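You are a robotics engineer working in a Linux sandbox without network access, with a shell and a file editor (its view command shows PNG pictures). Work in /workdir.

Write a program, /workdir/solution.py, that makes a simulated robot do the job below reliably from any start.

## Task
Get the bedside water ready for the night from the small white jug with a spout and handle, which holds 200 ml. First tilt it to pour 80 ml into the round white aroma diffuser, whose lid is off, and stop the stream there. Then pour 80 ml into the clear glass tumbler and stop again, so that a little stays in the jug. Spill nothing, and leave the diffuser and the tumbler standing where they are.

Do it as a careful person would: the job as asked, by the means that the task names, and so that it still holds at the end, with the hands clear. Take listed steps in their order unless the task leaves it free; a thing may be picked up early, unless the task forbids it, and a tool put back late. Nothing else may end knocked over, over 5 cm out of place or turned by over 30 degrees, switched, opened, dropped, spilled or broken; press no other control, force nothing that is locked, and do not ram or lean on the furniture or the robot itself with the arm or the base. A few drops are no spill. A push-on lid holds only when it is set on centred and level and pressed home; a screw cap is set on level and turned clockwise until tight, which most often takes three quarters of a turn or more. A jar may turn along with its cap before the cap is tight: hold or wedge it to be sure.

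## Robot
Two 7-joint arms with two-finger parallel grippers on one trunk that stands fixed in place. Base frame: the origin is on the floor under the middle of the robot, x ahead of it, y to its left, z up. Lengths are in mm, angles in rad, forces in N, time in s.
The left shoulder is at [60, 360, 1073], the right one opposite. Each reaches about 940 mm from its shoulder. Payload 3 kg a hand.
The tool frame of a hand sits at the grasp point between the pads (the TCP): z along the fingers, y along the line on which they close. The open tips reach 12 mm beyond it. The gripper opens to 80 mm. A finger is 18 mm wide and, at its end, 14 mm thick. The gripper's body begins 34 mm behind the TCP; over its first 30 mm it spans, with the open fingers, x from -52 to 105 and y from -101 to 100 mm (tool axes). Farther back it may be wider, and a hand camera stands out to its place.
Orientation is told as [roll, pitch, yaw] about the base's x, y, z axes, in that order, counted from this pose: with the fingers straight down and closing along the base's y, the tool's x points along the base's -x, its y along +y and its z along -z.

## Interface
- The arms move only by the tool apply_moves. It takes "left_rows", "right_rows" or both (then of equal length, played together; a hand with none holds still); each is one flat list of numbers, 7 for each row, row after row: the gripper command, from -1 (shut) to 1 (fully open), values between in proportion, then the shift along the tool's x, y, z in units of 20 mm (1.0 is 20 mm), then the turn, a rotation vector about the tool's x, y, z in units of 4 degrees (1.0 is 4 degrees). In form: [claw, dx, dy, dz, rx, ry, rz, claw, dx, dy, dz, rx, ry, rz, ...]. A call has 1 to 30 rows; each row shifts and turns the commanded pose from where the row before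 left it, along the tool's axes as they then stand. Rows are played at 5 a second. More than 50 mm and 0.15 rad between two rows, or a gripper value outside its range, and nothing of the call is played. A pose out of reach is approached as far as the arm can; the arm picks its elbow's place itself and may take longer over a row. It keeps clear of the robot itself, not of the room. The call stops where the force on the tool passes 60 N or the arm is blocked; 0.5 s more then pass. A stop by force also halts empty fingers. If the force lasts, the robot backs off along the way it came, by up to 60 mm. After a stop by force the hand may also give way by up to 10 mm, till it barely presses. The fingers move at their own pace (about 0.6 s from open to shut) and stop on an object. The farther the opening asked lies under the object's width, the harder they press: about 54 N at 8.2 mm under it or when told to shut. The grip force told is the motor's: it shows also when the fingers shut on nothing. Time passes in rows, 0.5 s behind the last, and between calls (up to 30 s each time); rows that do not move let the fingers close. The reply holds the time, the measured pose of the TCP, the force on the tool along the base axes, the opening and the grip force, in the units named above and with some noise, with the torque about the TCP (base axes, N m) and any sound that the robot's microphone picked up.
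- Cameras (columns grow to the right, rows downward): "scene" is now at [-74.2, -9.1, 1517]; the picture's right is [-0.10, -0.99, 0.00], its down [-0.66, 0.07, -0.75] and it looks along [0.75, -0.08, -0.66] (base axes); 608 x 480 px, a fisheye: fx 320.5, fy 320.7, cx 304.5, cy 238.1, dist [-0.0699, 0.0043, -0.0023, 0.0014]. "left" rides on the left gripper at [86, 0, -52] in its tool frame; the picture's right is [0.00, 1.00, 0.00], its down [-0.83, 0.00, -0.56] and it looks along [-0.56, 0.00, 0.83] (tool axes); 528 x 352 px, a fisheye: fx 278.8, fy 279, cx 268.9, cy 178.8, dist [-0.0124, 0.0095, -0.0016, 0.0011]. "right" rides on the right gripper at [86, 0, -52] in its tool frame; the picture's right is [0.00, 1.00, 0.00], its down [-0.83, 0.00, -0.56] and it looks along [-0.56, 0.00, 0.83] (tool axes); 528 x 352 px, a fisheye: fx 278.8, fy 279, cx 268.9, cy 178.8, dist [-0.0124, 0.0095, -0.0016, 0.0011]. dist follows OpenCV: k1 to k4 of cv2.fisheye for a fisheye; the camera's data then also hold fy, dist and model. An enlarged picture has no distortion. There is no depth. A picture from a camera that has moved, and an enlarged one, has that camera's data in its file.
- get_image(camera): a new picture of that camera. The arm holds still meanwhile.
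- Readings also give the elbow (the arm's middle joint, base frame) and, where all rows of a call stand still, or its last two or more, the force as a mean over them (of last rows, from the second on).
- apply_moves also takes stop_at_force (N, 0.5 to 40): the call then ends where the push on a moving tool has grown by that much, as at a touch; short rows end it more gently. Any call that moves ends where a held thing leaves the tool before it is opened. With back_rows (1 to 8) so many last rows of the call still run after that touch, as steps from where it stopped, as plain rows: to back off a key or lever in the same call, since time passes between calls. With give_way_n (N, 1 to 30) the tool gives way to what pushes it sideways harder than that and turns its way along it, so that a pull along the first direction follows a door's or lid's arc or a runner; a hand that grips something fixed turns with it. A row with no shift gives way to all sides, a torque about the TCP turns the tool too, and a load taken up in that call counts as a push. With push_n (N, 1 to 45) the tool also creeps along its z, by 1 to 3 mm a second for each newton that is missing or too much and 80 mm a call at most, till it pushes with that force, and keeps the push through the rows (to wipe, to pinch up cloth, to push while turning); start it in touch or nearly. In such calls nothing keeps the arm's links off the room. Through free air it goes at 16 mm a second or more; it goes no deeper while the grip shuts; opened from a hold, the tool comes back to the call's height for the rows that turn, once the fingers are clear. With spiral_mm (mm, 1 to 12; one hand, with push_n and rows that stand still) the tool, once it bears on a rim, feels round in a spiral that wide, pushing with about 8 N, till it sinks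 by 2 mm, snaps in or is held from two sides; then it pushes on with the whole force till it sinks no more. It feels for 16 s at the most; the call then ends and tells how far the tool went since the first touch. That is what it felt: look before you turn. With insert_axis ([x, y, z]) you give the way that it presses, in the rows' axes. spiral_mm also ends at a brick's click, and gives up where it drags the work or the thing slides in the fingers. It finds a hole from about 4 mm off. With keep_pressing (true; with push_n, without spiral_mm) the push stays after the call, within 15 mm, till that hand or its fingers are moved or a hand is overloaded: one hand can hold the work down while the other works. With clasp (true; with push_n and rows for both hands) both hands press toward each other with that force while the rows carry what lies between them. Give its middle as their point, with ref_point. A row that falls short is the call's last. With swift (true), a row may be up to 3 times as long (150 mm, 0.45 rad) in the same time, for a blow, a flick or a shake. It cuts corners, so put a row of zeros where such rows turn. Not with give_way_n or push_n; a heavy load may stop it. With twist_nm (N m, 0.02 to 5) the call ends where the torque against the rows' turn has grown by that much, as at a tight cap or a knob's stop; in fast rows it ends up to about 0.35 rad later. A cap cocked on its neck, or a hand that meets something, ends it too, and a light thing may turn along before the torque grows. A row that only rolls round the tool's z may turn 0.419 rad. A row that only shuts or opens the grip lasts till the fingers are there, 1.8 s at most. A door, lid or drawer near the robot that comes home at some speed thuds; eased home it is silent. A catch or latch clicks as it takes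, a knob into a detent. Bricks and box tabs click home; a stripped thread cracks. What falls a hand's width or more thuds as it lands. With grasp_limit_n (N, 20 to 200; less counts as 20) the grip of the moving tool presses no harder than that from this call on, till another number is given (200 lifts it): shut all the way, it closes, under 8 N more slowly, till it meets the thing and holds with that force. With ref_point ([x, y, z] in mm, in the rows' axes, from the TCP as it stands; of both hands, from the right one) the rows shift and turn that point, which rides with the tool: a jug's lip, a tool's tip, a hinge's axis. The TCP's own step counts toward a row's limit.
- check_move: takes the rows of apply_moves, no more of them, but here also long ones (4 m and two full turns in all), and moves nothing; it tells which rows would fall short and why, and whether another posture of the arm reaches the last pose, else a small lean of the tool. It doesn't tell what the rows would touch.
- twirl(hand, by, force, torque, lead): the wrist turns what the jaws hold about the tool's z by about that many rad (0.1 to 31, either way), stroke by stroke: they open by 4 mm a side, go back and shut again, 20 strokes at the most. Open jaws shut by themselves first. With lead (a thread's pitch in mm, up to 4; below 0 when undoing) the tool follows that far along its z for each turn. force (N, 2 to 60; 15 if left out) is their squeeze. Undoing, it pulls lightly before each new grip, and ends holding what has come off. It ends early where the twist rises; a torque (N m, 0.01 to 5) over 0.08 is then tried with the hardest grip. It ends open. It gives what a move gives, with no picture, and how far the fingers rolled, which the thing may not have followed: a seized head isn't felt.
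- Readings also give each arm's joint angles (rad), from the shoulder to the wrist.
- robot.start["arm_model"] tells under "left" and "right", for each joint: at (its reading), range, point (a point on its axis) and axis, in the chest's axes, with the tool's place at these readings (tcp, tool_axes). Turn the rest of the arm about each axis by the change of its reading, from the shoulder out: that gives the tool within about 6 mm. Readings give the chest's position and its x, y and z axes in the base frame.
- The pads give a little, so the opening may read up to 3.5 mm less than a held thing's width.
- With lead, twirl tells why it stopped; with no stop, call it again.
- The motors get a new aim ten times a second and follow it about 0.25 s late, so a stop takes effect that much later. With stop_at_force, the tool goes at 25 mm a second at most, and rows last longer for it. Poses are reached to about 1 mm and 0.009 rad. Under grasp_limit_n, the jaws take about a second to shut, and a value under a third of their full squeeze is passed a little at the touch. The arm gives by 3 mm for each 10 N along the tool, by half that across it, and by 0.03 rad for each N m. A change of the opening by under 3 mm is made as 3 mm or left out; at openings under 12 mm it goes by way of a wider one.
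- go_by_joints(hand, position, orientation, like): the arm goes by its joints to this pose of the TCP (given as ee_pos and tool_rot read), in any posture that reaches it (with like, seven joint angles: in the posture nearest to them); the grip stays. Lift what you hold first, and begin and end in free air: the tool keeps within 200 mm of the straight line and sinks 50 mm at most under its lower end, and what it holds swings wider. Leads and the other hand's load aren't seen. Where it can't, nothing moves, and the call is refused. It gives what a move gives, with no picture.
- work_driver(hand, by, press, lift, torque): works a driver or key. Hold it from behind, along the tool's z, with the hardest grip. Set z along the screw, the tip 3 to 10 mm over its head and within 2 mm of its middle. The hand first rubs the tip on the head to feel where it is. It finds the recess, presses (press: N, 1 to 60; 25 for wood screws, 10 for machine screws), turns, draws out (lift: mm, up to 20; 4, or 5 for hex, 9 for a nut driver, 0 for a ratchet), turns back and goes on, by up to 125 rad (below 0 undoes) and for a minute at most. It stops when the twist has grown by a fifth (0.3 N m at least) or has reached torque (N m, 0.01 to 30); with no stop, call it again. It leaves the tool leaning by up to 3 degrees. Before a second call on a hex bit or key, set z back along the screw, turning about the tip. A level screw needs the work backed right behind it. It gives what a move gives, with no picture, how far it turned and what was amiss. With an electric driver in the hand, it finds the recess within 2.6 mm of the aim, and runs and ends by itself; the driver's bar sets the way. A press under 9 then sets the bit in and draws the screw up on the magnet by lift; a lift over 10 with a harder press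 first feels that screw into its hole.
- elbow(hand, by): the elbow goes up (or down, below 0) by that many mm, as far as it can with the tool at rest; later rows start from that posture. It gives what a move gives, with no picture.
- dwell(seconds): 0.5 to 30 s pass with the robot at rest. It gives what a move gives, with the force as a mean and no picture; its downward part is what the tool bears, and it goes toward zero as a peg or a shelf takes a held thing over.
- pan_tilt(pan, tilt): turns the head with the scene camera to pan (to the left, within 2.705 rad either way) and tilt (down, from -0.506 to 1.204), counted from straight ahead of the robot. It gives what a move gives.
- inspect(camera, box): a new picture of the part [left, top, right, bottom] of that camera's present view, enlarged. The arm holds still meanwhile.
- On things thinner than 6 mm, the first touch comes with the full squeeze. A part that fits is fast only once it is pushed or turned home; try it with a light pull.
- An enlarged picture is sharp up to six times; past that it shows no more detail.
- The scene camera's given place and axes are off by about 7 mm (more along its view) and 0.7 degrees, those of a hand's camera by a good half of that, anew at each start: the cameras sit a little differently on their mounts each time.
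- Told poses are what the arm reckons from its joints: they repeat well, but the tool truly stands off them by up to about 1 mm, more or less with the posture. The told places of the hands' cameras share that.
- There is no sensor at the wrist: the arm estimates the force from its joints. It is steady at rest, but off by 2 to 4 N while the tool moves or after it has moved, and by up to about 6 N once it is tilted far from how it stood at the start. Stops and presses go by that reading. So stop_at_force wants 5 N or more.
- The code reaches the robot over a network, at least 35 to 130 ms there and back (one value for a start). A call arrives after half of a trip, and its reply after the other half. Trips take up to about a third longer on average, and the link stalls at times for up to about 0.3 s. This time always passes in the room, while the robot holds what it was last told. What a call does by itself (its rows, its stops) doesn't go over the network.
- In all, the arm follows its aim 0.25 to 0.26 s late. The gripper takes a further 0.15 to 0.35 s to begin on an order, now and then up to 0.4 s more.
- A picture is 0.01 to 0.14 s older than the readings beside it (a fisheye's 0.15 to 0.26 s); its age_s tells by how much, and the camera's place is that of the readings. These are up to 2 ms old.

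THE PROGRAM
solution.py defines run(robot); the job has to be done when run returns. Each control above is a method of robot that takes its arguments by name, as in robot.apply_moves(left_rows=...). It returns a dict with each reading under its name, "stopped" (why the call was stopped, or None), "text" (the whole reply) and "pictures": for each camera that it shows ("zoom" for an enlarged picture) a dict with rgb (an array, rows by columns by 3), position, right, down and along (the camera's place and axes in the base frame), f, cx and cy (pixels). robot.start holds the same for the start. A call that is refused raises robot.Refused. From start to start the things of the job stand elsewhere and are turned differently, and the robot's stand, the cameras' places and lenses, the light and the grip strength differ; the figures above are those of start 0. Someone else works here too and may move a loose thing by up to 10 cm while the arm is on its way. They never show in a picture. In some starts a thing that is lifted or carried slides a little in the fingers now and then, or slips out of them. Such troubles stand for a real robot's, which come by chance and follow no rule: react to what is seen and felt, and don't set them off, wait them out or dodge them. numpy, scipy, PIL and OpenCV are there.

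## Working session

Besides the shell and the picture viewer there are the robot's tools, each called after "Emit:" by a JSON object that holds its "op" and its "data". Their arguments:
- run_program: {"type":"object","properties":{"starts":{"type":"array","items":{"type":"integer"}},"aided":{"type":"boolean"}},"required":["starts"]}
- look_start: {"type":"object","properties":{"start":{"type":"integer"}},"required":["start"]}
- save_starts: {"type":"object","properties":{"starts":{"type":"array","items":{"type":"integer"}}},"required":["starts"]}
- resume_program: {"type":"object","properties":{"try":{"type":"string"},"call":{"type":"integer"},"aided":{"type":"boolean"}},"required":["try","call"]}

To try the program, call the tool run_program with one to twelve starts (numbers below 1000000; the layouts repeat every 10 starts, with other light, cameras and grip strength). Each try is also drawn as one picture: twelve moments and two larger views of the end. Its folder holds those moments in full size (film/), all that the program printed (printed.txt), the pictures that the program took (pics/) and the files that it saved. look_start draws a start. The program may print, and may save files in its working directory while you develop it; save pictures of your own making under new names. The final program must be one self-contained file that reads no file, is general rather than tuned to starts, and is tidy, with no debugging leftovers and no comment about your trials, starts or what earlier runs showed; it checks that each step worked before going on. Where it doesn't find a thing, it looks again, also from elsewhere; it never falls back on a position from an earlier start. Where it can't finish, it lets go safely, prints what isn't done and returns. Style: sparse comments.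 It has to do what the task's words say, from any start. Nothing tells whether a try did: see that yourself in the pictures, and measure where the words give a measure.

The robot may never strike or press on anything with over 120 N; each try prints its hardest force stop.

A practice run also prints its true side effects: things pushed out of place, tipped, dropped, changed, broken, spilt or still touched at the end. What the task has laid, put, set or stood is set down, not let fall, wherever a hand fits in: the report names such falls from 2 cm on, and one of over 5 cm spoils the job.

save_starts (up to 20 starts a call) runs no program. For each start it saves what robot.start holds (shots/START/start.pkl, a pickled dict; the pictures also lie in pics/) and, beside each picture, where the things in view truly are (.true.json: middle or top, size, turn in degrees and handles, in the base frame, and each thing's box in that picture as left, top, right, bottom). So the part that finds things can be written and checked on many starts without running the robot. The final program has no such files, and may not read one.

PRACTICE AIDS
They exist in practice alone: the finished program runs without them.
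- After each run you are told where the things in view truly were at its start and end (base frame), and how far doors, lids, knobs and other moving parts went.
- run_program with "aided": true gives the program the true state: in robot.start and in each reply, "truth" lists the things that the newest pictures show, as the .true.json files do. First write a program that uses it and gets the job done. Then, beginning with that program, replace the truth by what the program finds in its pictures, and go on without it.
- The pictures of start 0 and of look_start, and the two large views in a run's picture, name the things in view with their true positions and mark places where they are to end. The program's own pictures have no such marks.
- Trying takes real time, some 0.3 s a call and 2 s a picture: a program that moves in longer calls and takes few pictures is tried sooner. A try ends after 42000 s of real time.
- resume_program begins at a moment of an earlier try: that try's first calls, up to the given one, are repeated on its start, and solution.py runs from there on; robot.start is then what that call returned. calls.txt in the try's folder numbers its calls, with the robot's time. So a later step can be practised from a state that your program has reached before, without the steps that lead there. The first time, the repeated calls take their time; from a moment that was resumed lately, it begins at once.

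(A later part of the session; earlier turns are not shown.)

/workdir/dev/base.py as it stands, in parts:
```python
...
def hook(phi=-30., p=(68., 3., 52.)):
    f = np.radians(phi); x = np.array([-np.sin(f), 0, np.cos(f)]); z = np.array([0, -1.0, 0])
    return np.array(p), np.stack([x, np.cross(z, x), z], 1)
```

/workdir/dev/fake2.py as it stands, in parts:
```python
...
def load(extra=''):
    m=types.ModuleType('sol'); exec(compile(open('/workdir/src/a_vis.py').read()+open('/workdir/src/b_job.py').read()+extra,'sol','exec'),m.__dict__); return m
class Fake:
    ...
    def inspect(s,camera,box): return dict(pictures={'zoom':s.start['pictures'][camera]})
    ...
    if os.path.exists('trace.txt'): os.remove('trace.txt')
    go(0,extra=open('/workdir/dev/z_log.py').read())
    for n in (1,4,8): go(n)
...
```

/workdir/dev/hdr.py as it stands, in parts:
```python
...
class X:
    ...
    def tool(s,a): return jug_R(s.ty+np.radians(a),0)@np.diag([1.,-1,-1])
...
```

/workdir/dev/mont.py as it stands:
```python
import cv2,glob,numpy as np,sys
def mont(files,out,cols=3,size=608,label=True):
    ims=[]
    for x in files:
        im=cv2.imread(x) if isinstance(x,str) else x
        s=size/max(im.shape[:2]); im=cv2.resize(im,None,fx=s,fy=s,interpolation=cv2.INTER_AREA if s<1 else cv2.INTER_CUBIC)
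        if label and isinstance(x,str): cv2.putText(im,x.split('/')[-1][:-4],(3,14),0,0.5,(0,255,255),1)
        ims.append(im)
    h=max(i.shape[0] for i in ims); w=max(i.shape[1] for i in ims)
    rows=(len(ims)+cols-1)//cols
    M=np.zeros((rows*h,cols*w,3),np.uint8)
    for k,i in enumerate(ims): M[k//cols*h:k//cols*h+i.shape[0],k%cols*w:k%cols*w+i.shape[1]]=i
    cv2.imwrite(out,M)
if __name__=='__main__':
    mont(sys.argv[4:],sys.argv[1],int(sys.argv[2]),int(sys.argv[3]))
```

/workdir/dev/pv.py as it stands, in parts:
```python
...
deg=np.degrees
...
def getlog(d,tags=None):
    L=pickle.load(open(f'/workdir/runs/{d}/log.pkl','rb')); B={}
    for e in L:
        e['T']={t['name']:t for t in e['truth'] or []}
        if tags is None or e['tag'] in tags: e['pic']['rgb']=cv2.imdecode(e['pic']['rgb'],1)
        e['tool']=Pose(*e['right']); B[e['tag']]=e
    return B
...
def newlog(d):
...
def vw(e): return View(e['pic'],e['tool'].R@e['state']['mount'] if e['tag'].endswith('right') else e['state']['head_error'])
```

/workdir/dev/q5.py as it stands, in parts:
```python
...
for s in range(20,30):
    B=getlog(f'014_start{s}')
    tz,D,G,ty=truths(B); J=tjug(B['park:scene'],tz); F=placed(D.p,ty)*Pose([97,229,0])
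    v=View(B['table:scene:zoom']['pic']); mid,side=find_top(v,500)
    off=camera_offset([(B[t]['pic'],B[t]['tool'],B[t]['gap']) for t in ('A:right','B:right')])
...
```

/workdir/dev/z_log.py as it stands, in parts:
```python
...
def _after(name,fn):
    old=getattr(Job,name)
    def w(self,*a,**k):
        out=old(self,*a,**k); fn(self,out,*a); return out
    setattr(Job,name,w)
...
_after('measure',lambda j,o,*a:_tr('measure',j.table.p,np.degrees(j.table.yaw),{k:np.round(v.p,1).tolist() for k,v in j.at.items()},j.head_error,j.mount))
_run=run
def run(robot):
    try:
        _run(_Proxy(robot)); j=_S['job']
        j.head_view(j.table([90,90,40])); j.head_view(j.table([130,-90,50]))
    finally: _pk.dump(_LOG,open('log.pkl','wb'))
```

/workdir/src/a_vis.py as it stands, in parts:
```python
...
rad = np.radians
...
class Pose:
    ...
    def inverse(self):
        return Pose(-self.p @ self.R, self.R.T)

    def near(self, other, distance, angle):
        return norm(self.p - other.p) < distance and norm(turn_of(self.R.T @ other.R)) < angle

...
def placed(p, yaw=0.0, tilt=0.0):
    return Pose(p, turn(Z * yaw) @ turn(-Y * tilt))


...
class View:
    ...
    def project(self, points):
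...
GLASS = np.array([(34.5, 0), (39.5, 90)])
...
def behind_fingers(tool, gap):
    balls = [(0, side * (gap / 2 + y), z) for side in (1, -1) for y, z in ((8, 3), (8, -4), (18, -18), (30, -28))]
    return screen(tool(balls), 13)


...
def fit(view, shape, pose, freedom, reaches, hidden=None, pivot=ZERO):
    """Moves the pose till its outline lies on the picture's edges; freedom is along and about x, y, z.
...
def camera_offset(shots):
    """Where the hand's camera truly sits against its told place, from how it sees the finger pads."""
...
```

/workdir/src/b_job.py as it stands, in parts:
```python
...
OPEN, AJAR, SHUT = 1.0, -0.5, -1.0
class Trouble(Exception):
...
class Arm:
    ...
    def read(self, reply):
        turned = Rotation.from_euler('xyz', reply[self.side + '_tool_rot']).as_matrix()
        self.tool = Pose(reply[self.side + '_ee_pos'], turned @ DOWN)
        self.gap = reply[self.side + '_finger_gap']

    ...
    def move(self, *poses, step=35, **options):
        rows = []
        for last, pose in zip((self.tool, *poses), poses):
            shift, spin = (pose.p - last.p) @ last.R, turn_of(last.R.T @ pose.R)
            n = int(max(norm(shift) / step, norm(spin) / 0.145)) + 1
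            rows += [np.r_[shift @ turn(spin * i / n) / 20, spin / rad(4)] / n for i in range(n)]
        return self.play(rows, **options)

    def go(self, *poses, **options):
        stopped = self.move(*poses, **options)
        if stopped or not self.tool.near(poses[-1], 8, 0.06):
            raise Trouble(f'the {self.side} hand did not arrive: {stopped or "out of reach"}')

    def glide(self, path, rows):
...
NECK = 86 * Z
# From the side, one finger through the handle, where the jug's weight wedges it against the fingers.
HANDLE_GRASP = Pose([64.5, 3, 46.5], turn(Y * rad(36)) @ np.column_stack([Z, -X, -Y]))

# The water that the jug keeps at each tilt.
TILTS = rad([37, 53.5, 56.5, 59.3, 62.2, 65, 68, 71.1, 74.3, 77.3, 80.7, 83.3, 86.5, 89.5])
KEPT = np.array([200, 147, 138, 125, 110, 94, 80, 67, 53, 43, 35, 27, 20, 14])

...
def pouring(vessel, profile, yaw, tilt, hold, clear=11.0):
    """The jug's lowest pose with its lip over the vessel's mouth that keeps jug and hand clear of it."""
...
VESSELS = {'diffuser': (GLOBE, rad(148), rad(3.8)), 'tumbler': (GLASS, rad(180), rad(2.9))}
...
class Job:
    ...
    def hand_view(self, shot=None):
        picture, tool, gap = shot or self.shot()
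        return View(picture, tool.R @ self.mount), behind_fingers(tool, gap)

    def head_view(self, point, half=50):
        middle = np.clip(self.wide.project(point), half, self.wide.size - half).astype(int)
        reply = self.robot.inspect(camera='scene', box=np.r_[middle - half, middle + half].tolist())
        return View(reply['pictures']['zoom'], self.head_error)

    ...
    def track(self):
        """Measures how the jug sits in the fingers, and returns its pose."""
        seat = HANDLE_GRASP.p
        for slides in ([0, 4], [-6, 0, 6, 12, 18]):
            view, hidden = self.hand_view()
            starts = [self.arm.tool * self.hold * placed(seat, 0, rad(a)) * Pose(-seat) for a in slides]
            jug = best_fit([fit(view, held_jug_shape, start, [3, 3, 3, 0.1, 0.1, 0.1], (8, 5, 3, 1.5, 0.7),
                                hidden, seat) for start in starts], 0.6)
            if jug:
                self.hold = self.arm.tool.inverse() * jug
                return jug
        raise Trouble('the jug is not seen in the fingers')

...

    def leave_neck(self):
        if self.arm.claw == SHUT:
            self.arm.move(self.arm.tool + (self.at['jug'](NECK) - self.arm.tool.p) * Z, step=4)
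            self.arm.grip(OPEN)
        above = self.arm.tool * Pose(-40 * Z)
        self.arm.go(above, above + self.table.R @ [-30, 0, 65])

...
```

View /workdir/pics/q8.png

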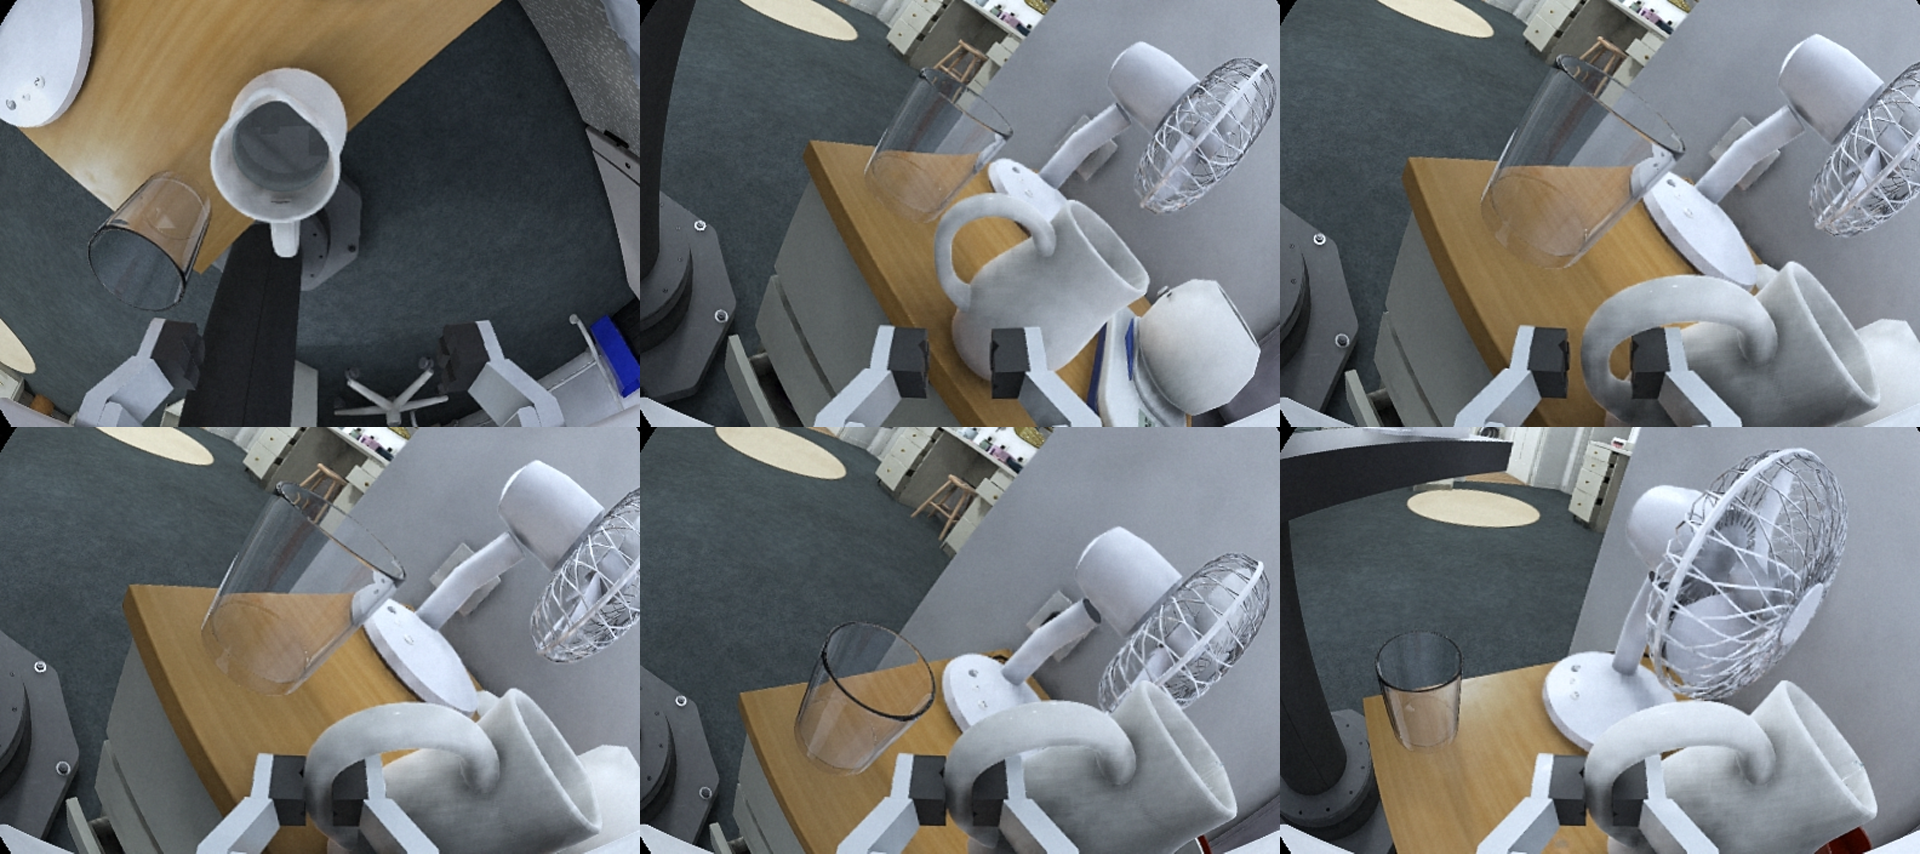

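```bash
cd /workdir/dev; cat > q9.py <<'E'
from pv import *
ims=[]
def d(B,a,b):
    A,C=[cv2.GaussianBlur(B[t+':scene:zoom']['pic']['rgb'].astype(np.float32),(0,0),1.2) for t in (a,b)]
    C*=np.median(A/(C+1e-3),(0,1)); x=np.clip(128+(C-A)*8,0,255).astype(np.uint8)[...,::-1].copy(); cv2.putText(x,f'{a}>{b}',(5,25),0,.9,(0,0,0),2); return x
for s in (22,26,29):
    tags=['P20','P54c','P61b','Pend','T40','T72b','T80b','Tend']
    B=getlog(f'014_start{s}',[t+':scene:zoom' for t in tags])
    ims+=[d(B,tags[i],tags[i+1]) for i in (0,1,2,4,5,6)]
mont(ims,'/workdir/pics/q9.png',6,330)
E
OMP_NUM_THREADS=1 python q9.py
```

```text
(no output)
```

View /workdir/pics/q9.png

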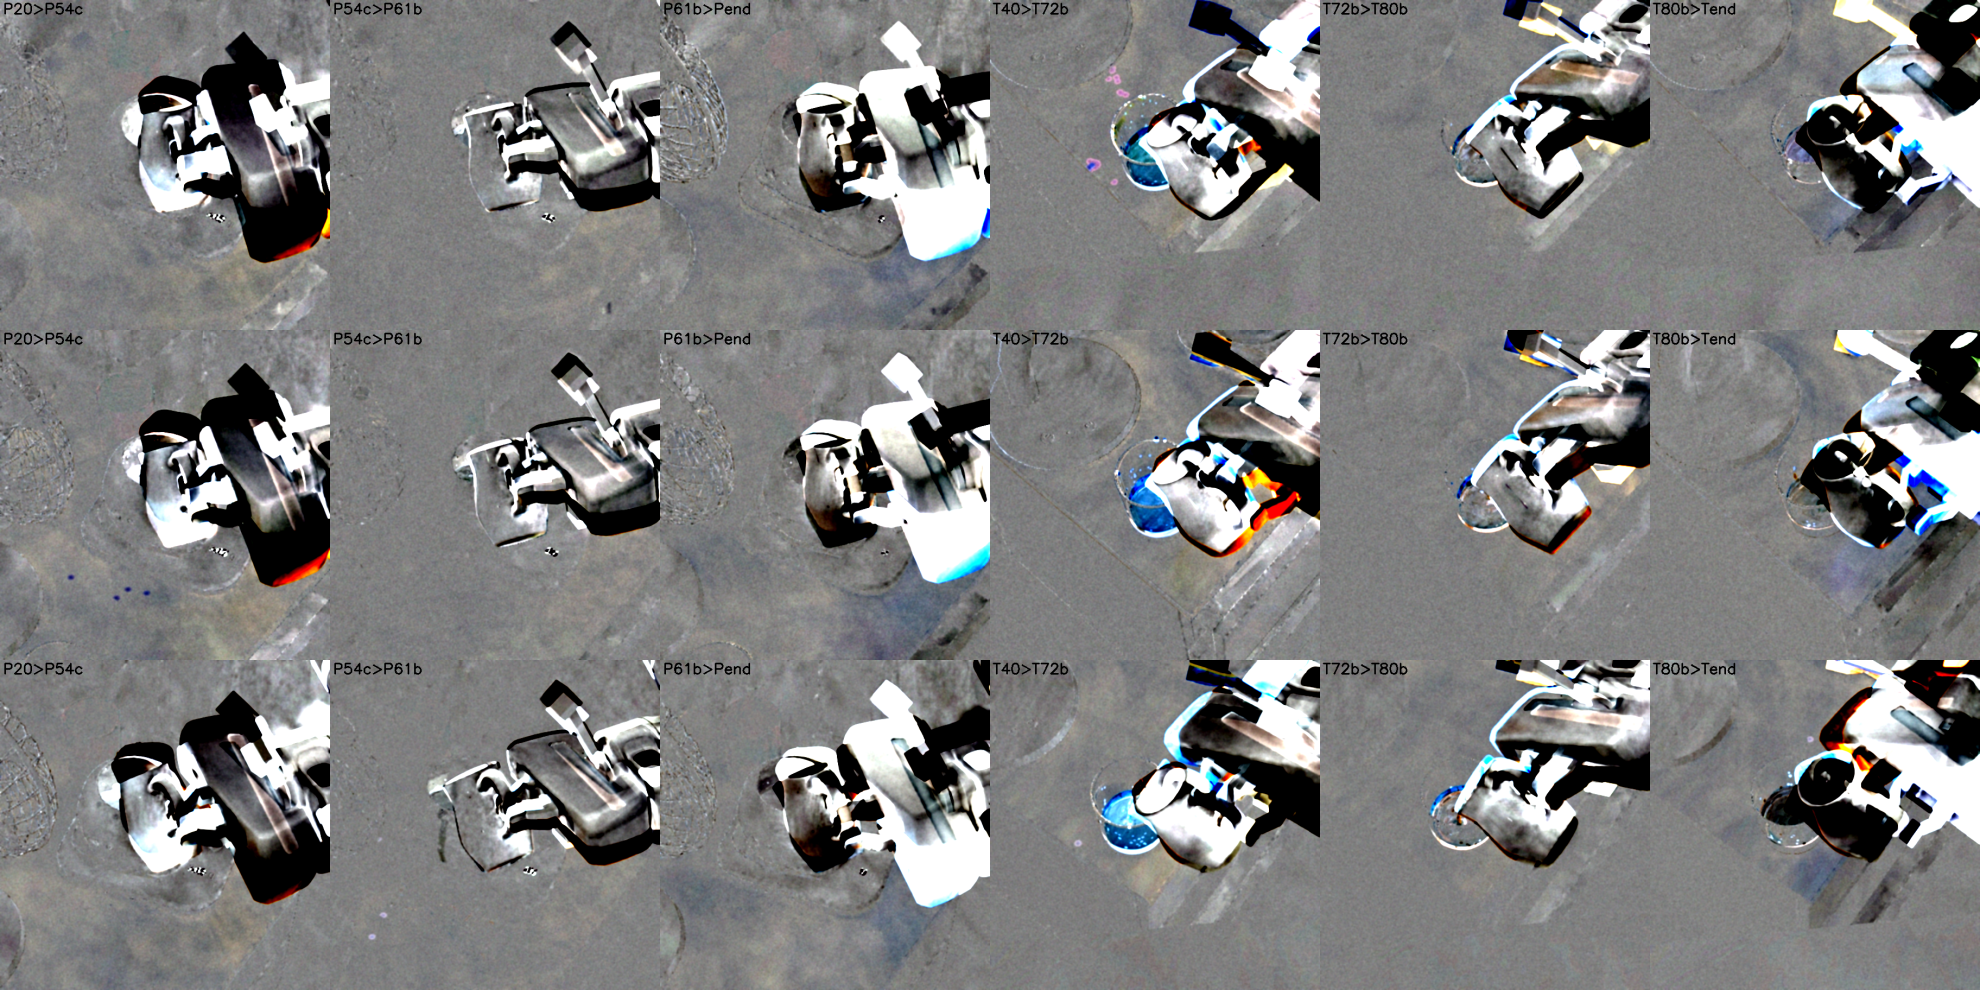

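```bash
cd /workdir/dev; cat > q10.py <<'E'
from fake2 import load
import numpy as np
m=load(); hold=m.HANDLE_GRASP.inverse(); O=m.placed(m.ZERO)
def tab():
    for n,p,top in(('D',m.GLOBE,122),('G',m.GLASS,92)):
        print(n,[(t,round(m.pouring(O,p,0.,m.rad(t),hold)(m.LIP)[2]-top)) for t in (20,37,45,54,60,65,70,75,80)])
tab()
m.HAND_BODY=np.array([(x, y, z) for x in (-24, 0, 24) for y in range(-100, 101, 10) for z in (-36, -55, -80)]); tab()
m.HAND_BODY=np.array([(0,0,0.)]); tab()
E
python q10.py; cat > q11.py <<'E'
from pv import *
ims=[]
for s in (27,29):
    L=newlog(f'015_start{s}')
    E=[e for e in L if 'track' in e['tag'] and 69<e['clock']<81]
    ims+=[e['bgr'][150:,328:] for e in E]
mont(ims,'/workdir/pics/q11.png',4,400)
mont([f'/workdir/runs/015_start29/film/{f}.png' for f in('04_51s','06_73s')],'/workdir/pics/q11b.png',2,900)
E
python q11.py
```

```text
D [(20, 92), (37, 60), (45, 47), (54, 35), (60, 28), (65, 23), (70, 19), (75, 15), (80, 12)]
G [(20, 85), (37, 52), (45, 39), (54, 28), (60, 22), (65, 18), (70, 15), (75, 12), (80, 12)]
D [(20, 92), (37, 60), (45, 47), (54, 35), (60, 28), (65, 23), (70, 19), (75, 15), (80, 12)]
G [(20, 85), (37, 52), (45, 39), (54, 28), (60, 22), (65, 18), (70, 15), (75, 12), (80, 12)]
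D [(20, 92), (37, 60), (45, 47), (54, 35), (60, 28), (65, 23), (70, 19), (75, 15), (80, 12)]
G [(20, 85), (37, 52), (45, 39), (54, 28), (60, 22), (65, 18), (70, 15), (75, 12), (80, 12)]
```

View /workdir/pics/q11b.png

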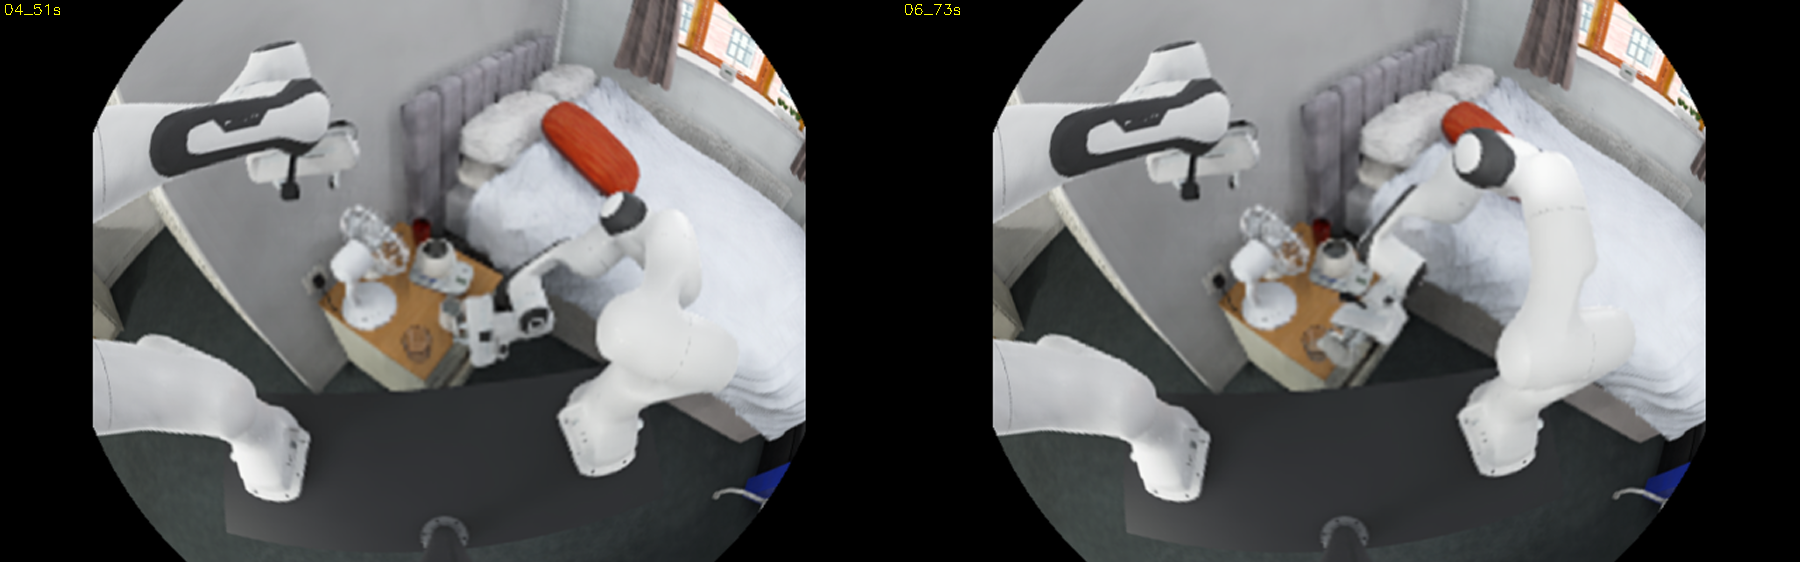

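```bash
cd /workdir && python - <<'E'
s=open('src/b_job.py').read()
def rep(a,b):
    global s
    assert s.count(a)==1,a
    s=s.replace(a,b)
rep("""        stopped = self.move(*poses, **options)
        if stopped or not self.tool.near(poses[-1], 8, 0.06):
            raise Trouble(f'the {self.side} hand did not arrive: {stopped or "out of reach"}')
""","""        for way in (poses, poses[-1:]):
            stopped = self.move(*way, **options)
            if stopped:
                raise Trouble(f'the {self.side} hand was stopped: {stopped}')
            if self.tool.near(poses[-1], 6, 0.05):
                return
        raise Trouble(f'the {self.side} hand did not arrive')
""")
a=s.index("        seat = HANDLE_GRASP.p"); b=s.index("        raise Trouble('the jug is not seen in the fingers')")
s=s[:a]+'''        last, seat = self.arm.tool * self.hold, HANDLE_GRASP.p
        for span in (3, 18):
            view, hidden = self.hand_view()
            fits = [fit(view, held_jug_shape, last * placed(seat, 0, slide) * Pose(-seat),
                        [3, 3, 3, 0.1, 0.1, 0.1], reaches, hidden, seat)
                    for slide in rad(spread(span, 3)) for reaches in ((2, 1.5, 1, 0.7), (8, 5, 3, 1.5, 0.7))]
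            # Seen edge-on, the rim's two sides fit almost alike: the smaller change of tilt then wins.
            jug, share = max(fits, key=lambda found: found[1] - abs(found[0].tilt - last.tilt))
            if share > 0.6:
                self.hold = self.arm.tool.inverse() * jug
                return jug
'''+s[b:]
rep("self.arm.tool.p) * Z, step=4)","self.arm.tool.p) * Z, step=3, stop_at_force=10)")
rep("TILTS = rad([37, 53.5, 56.5, 59.3,","TILTS = rad([37, 53.6, 56.5, 59.1,"); rep("[200, 147, 138","[200, 151, 138")
rep("Pose([64.5, 3, 46.5]","Pose([65, 3.5, 46.5]")
rep("""    def leave_neck(self):
        if self.arm.claw == SHUT:
            self.arm.move(self.arm.tool + (self.at['jug'](NECK) - self.arm.tool.p) * Z, step=3, stop_at_force=10)
""","""    def leave_neck(self):
        if self.arm.claw == SHUT:
            down = self.arm.tool + (self.at['jug'](NECK) - self.arm.tool.p) * Z
            self.arm.move(down, step=3, stop_at_force=10)
""")
open('src/b_job.py','w').write(s)
s=open('dev/z_log.py').read()
rep("_run=run\n","""def _views(j):
    for b in _S.setdefault('boxes',[np.r_[m-55,m+55].tolist() for m in j.wide.project(j.table([[110,110,20],[130,-90,30]])).astype(int)]): j.robot.inspect(camera='scene',box=b)
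_after('survey',lambda j,o:'boxes' in _S or _views(j))
_run=run
""")
rep("j.head_view(j.table([90,90,40])); j.head_view(j.table([130,-90,50]))","_views(j)")
open('dev/z_log.py','w').write(s)
E
cat > dev/z_var.py <<'E'
def _variant(j,o,*a):
    if 'var' not in _S:
        _S['var']=k=[2.9,1.0,1.6][int(np.argmin(np.abs(j.at['diffuser'].p[1]-np.array([-213,-37,-64,-86,11,-158,-53]))))%3]
        VESSELS['tumbler']=(GLASS,rad(180),rad(k)); print('pace',k)
_after('measure',_variant)
E
cat > dev/q12.py <<'E'
from pv import *
from base import hook
def track(v,last,hidden,seat):
    fits=[fit(v,held_jug_shape,last*placed(seat,0,s)*Pose(-seat),[3,3,3,.1,.1,.1],r,hidden,seat) for s in rad(spread(3,3)) for r in ((2,1.5,1,.7),(8,5,3,1.5,.7))]
    return max(fits,key=lambda f:f[1]-abs(f[0].tilt-last.tilt))
for s in (25,27,29):
    hold=None;o=''
    for e in newlog(f'015_start{s}'):
        if 'track' in e['tag']:
            hold=hold or e['hold']; t=time.time(); P,q=track(vw(e),e['tool']*hold,behind_fingers(e['tool'],e['gap']),np.array([65,3,46.])); hold=e['tool'].inverse()*P
            o+=f" {deg(np.arccos(P.R[2,2]))-e['T']['milk jug']['tilt']:.1f}/{q:.2f}"
    print(s,o,round(time.time()-t,2))
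for s in (21,25,26,27,29):
    B=getlog(f'014_start{s}'); off=camera_offset([(B[t]['pic'],B[t]['tool'],B[t]['gap']) for t in ('A:right','B:right')]); hold=Pose(*hook()).inverse(); o=''
    for t in 'G1 G2 P20 P54 P57 P59 P61 Pend T40 T72 T80 Tend S75 S5'.split():
        e=B[t+':right']; P,q=track(View(e['pic'],e['tool'].R@off),e['tool']*hold,behind_fingers(e['tool'],e['gap']),np.array([68,3,52.])); hold=e['tool'].inverse()*P
        o+=f" {deg(np.arccos(P.R[2,2]))-e['T']['milk jug']['tilt']:.1f}/{q:.2f}"
    print(s,o)
E
cd dev; OMP_NUM_THREADS=1 python q12.py; cd ..; OMP_NUM_THREADS=1 python - <<'E'
import sys,os; sys.path.insert(0,'/workdir/dev'); import fake2; os.chdir('/tmp/f'); fake2.go(1,extra=open('/workdir/dev/z_log.py').read()+open('/workdir/dev/z_var.py').read())
E
cat src/a_vis.py src/b_job.py dev/z_log.py dev/z_var.py > solution.py
```

```text
25  -0.3/0.95 -0.5/0.98 0.2/0.97 -0.3/0.92 0.0/0.97 -0.2/0.94 0.3/0.95 0.3/0.99 0.2/0.99 0.3/0.99 -0.0/0.99 0.3/0.86 0.12
27  0.5/0.93 0.2/0.99 -0.7/0.97 -0.2/0.99 -0.2/0.98 0.2/0.97 0.1/0.93 0.2/0.94 0.0/0.94 -0.6/0.93 -0.5/0.99 0.1/0.91 0.11
29  0.3/0.92 0.2/0.97 -0.5/0.98 -0.5/0.91 -0.3/0.98 -0.6/0.95 -0.0/1.00 0.0/1.00 -0.0/0.98 -0.3/0.98 -0.0/0.98 1.1/0.93 0.11
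21  -0.4/0.96 0.2/1.00 -0.1/1.00 0.7/0.98 0.3/0.98 0.8/0.98 0.6/1.00 0.8/1.00 0.7/0.99 -0.0/1.00 0.7/1.00 -0.1/1.00 0.7/1.00 -0.2/0.98
25  0.1/0.88 -0.4/0.86 -0.0/0.94 -0.2/0.95 0.1/0.92 0.4/0.98 0.2/0.97 0.4/0.93 0.7/0.98 0.5/0.95 -0.1/0.95 0.4/0.99 -0.4/0.96 -0.2/0.91
26  -0.2/0.94 -0.5/0.97 -0.2/0.97 0.3/0.97 0.6/0.97 0.0/0.98 0.6/0.97 -0.2/0.97 0.2/0.98 -0.1/0.98 0.1/0.98 0.3/0.98 0.4/0.97 0.2/0.93
27  0.5/0.92 -0.1/0.98 -0.4/0.99 -0.7/0.97 -0.4/0.96 -0.8/0.96 -0.1/0.96 -0.5/0.94 -0.4/0.93 -0.6/0.92 -0.8/0.91 -0.2/0.97 0.3/0.98 0.3/0.91
29  1.2/0.96 -0.4/0.98 0.0/0.98 0.1/0.97 -0.1/0.95 0.0/0.98 -0.1/0.98 0.3/0.95 0.0/0.99 -0.5/0.98 -0.0/0.99 0.2/0.99 -0.2/0.97 0.2/0.94
pace 1.0
Done: 77 of 80 ml poured into the diffuser
Done: 80 of 80 ml poured into the tumbler
The level in the tumbler shows about 80 ml
  -> 1 {'diffuser': 77, 'tumbler': 80, 'spill': 0} t 104 calls 42 ik 0.2 q7 -0.85 0.74 jug [ 0.  0. -1.] 0
```

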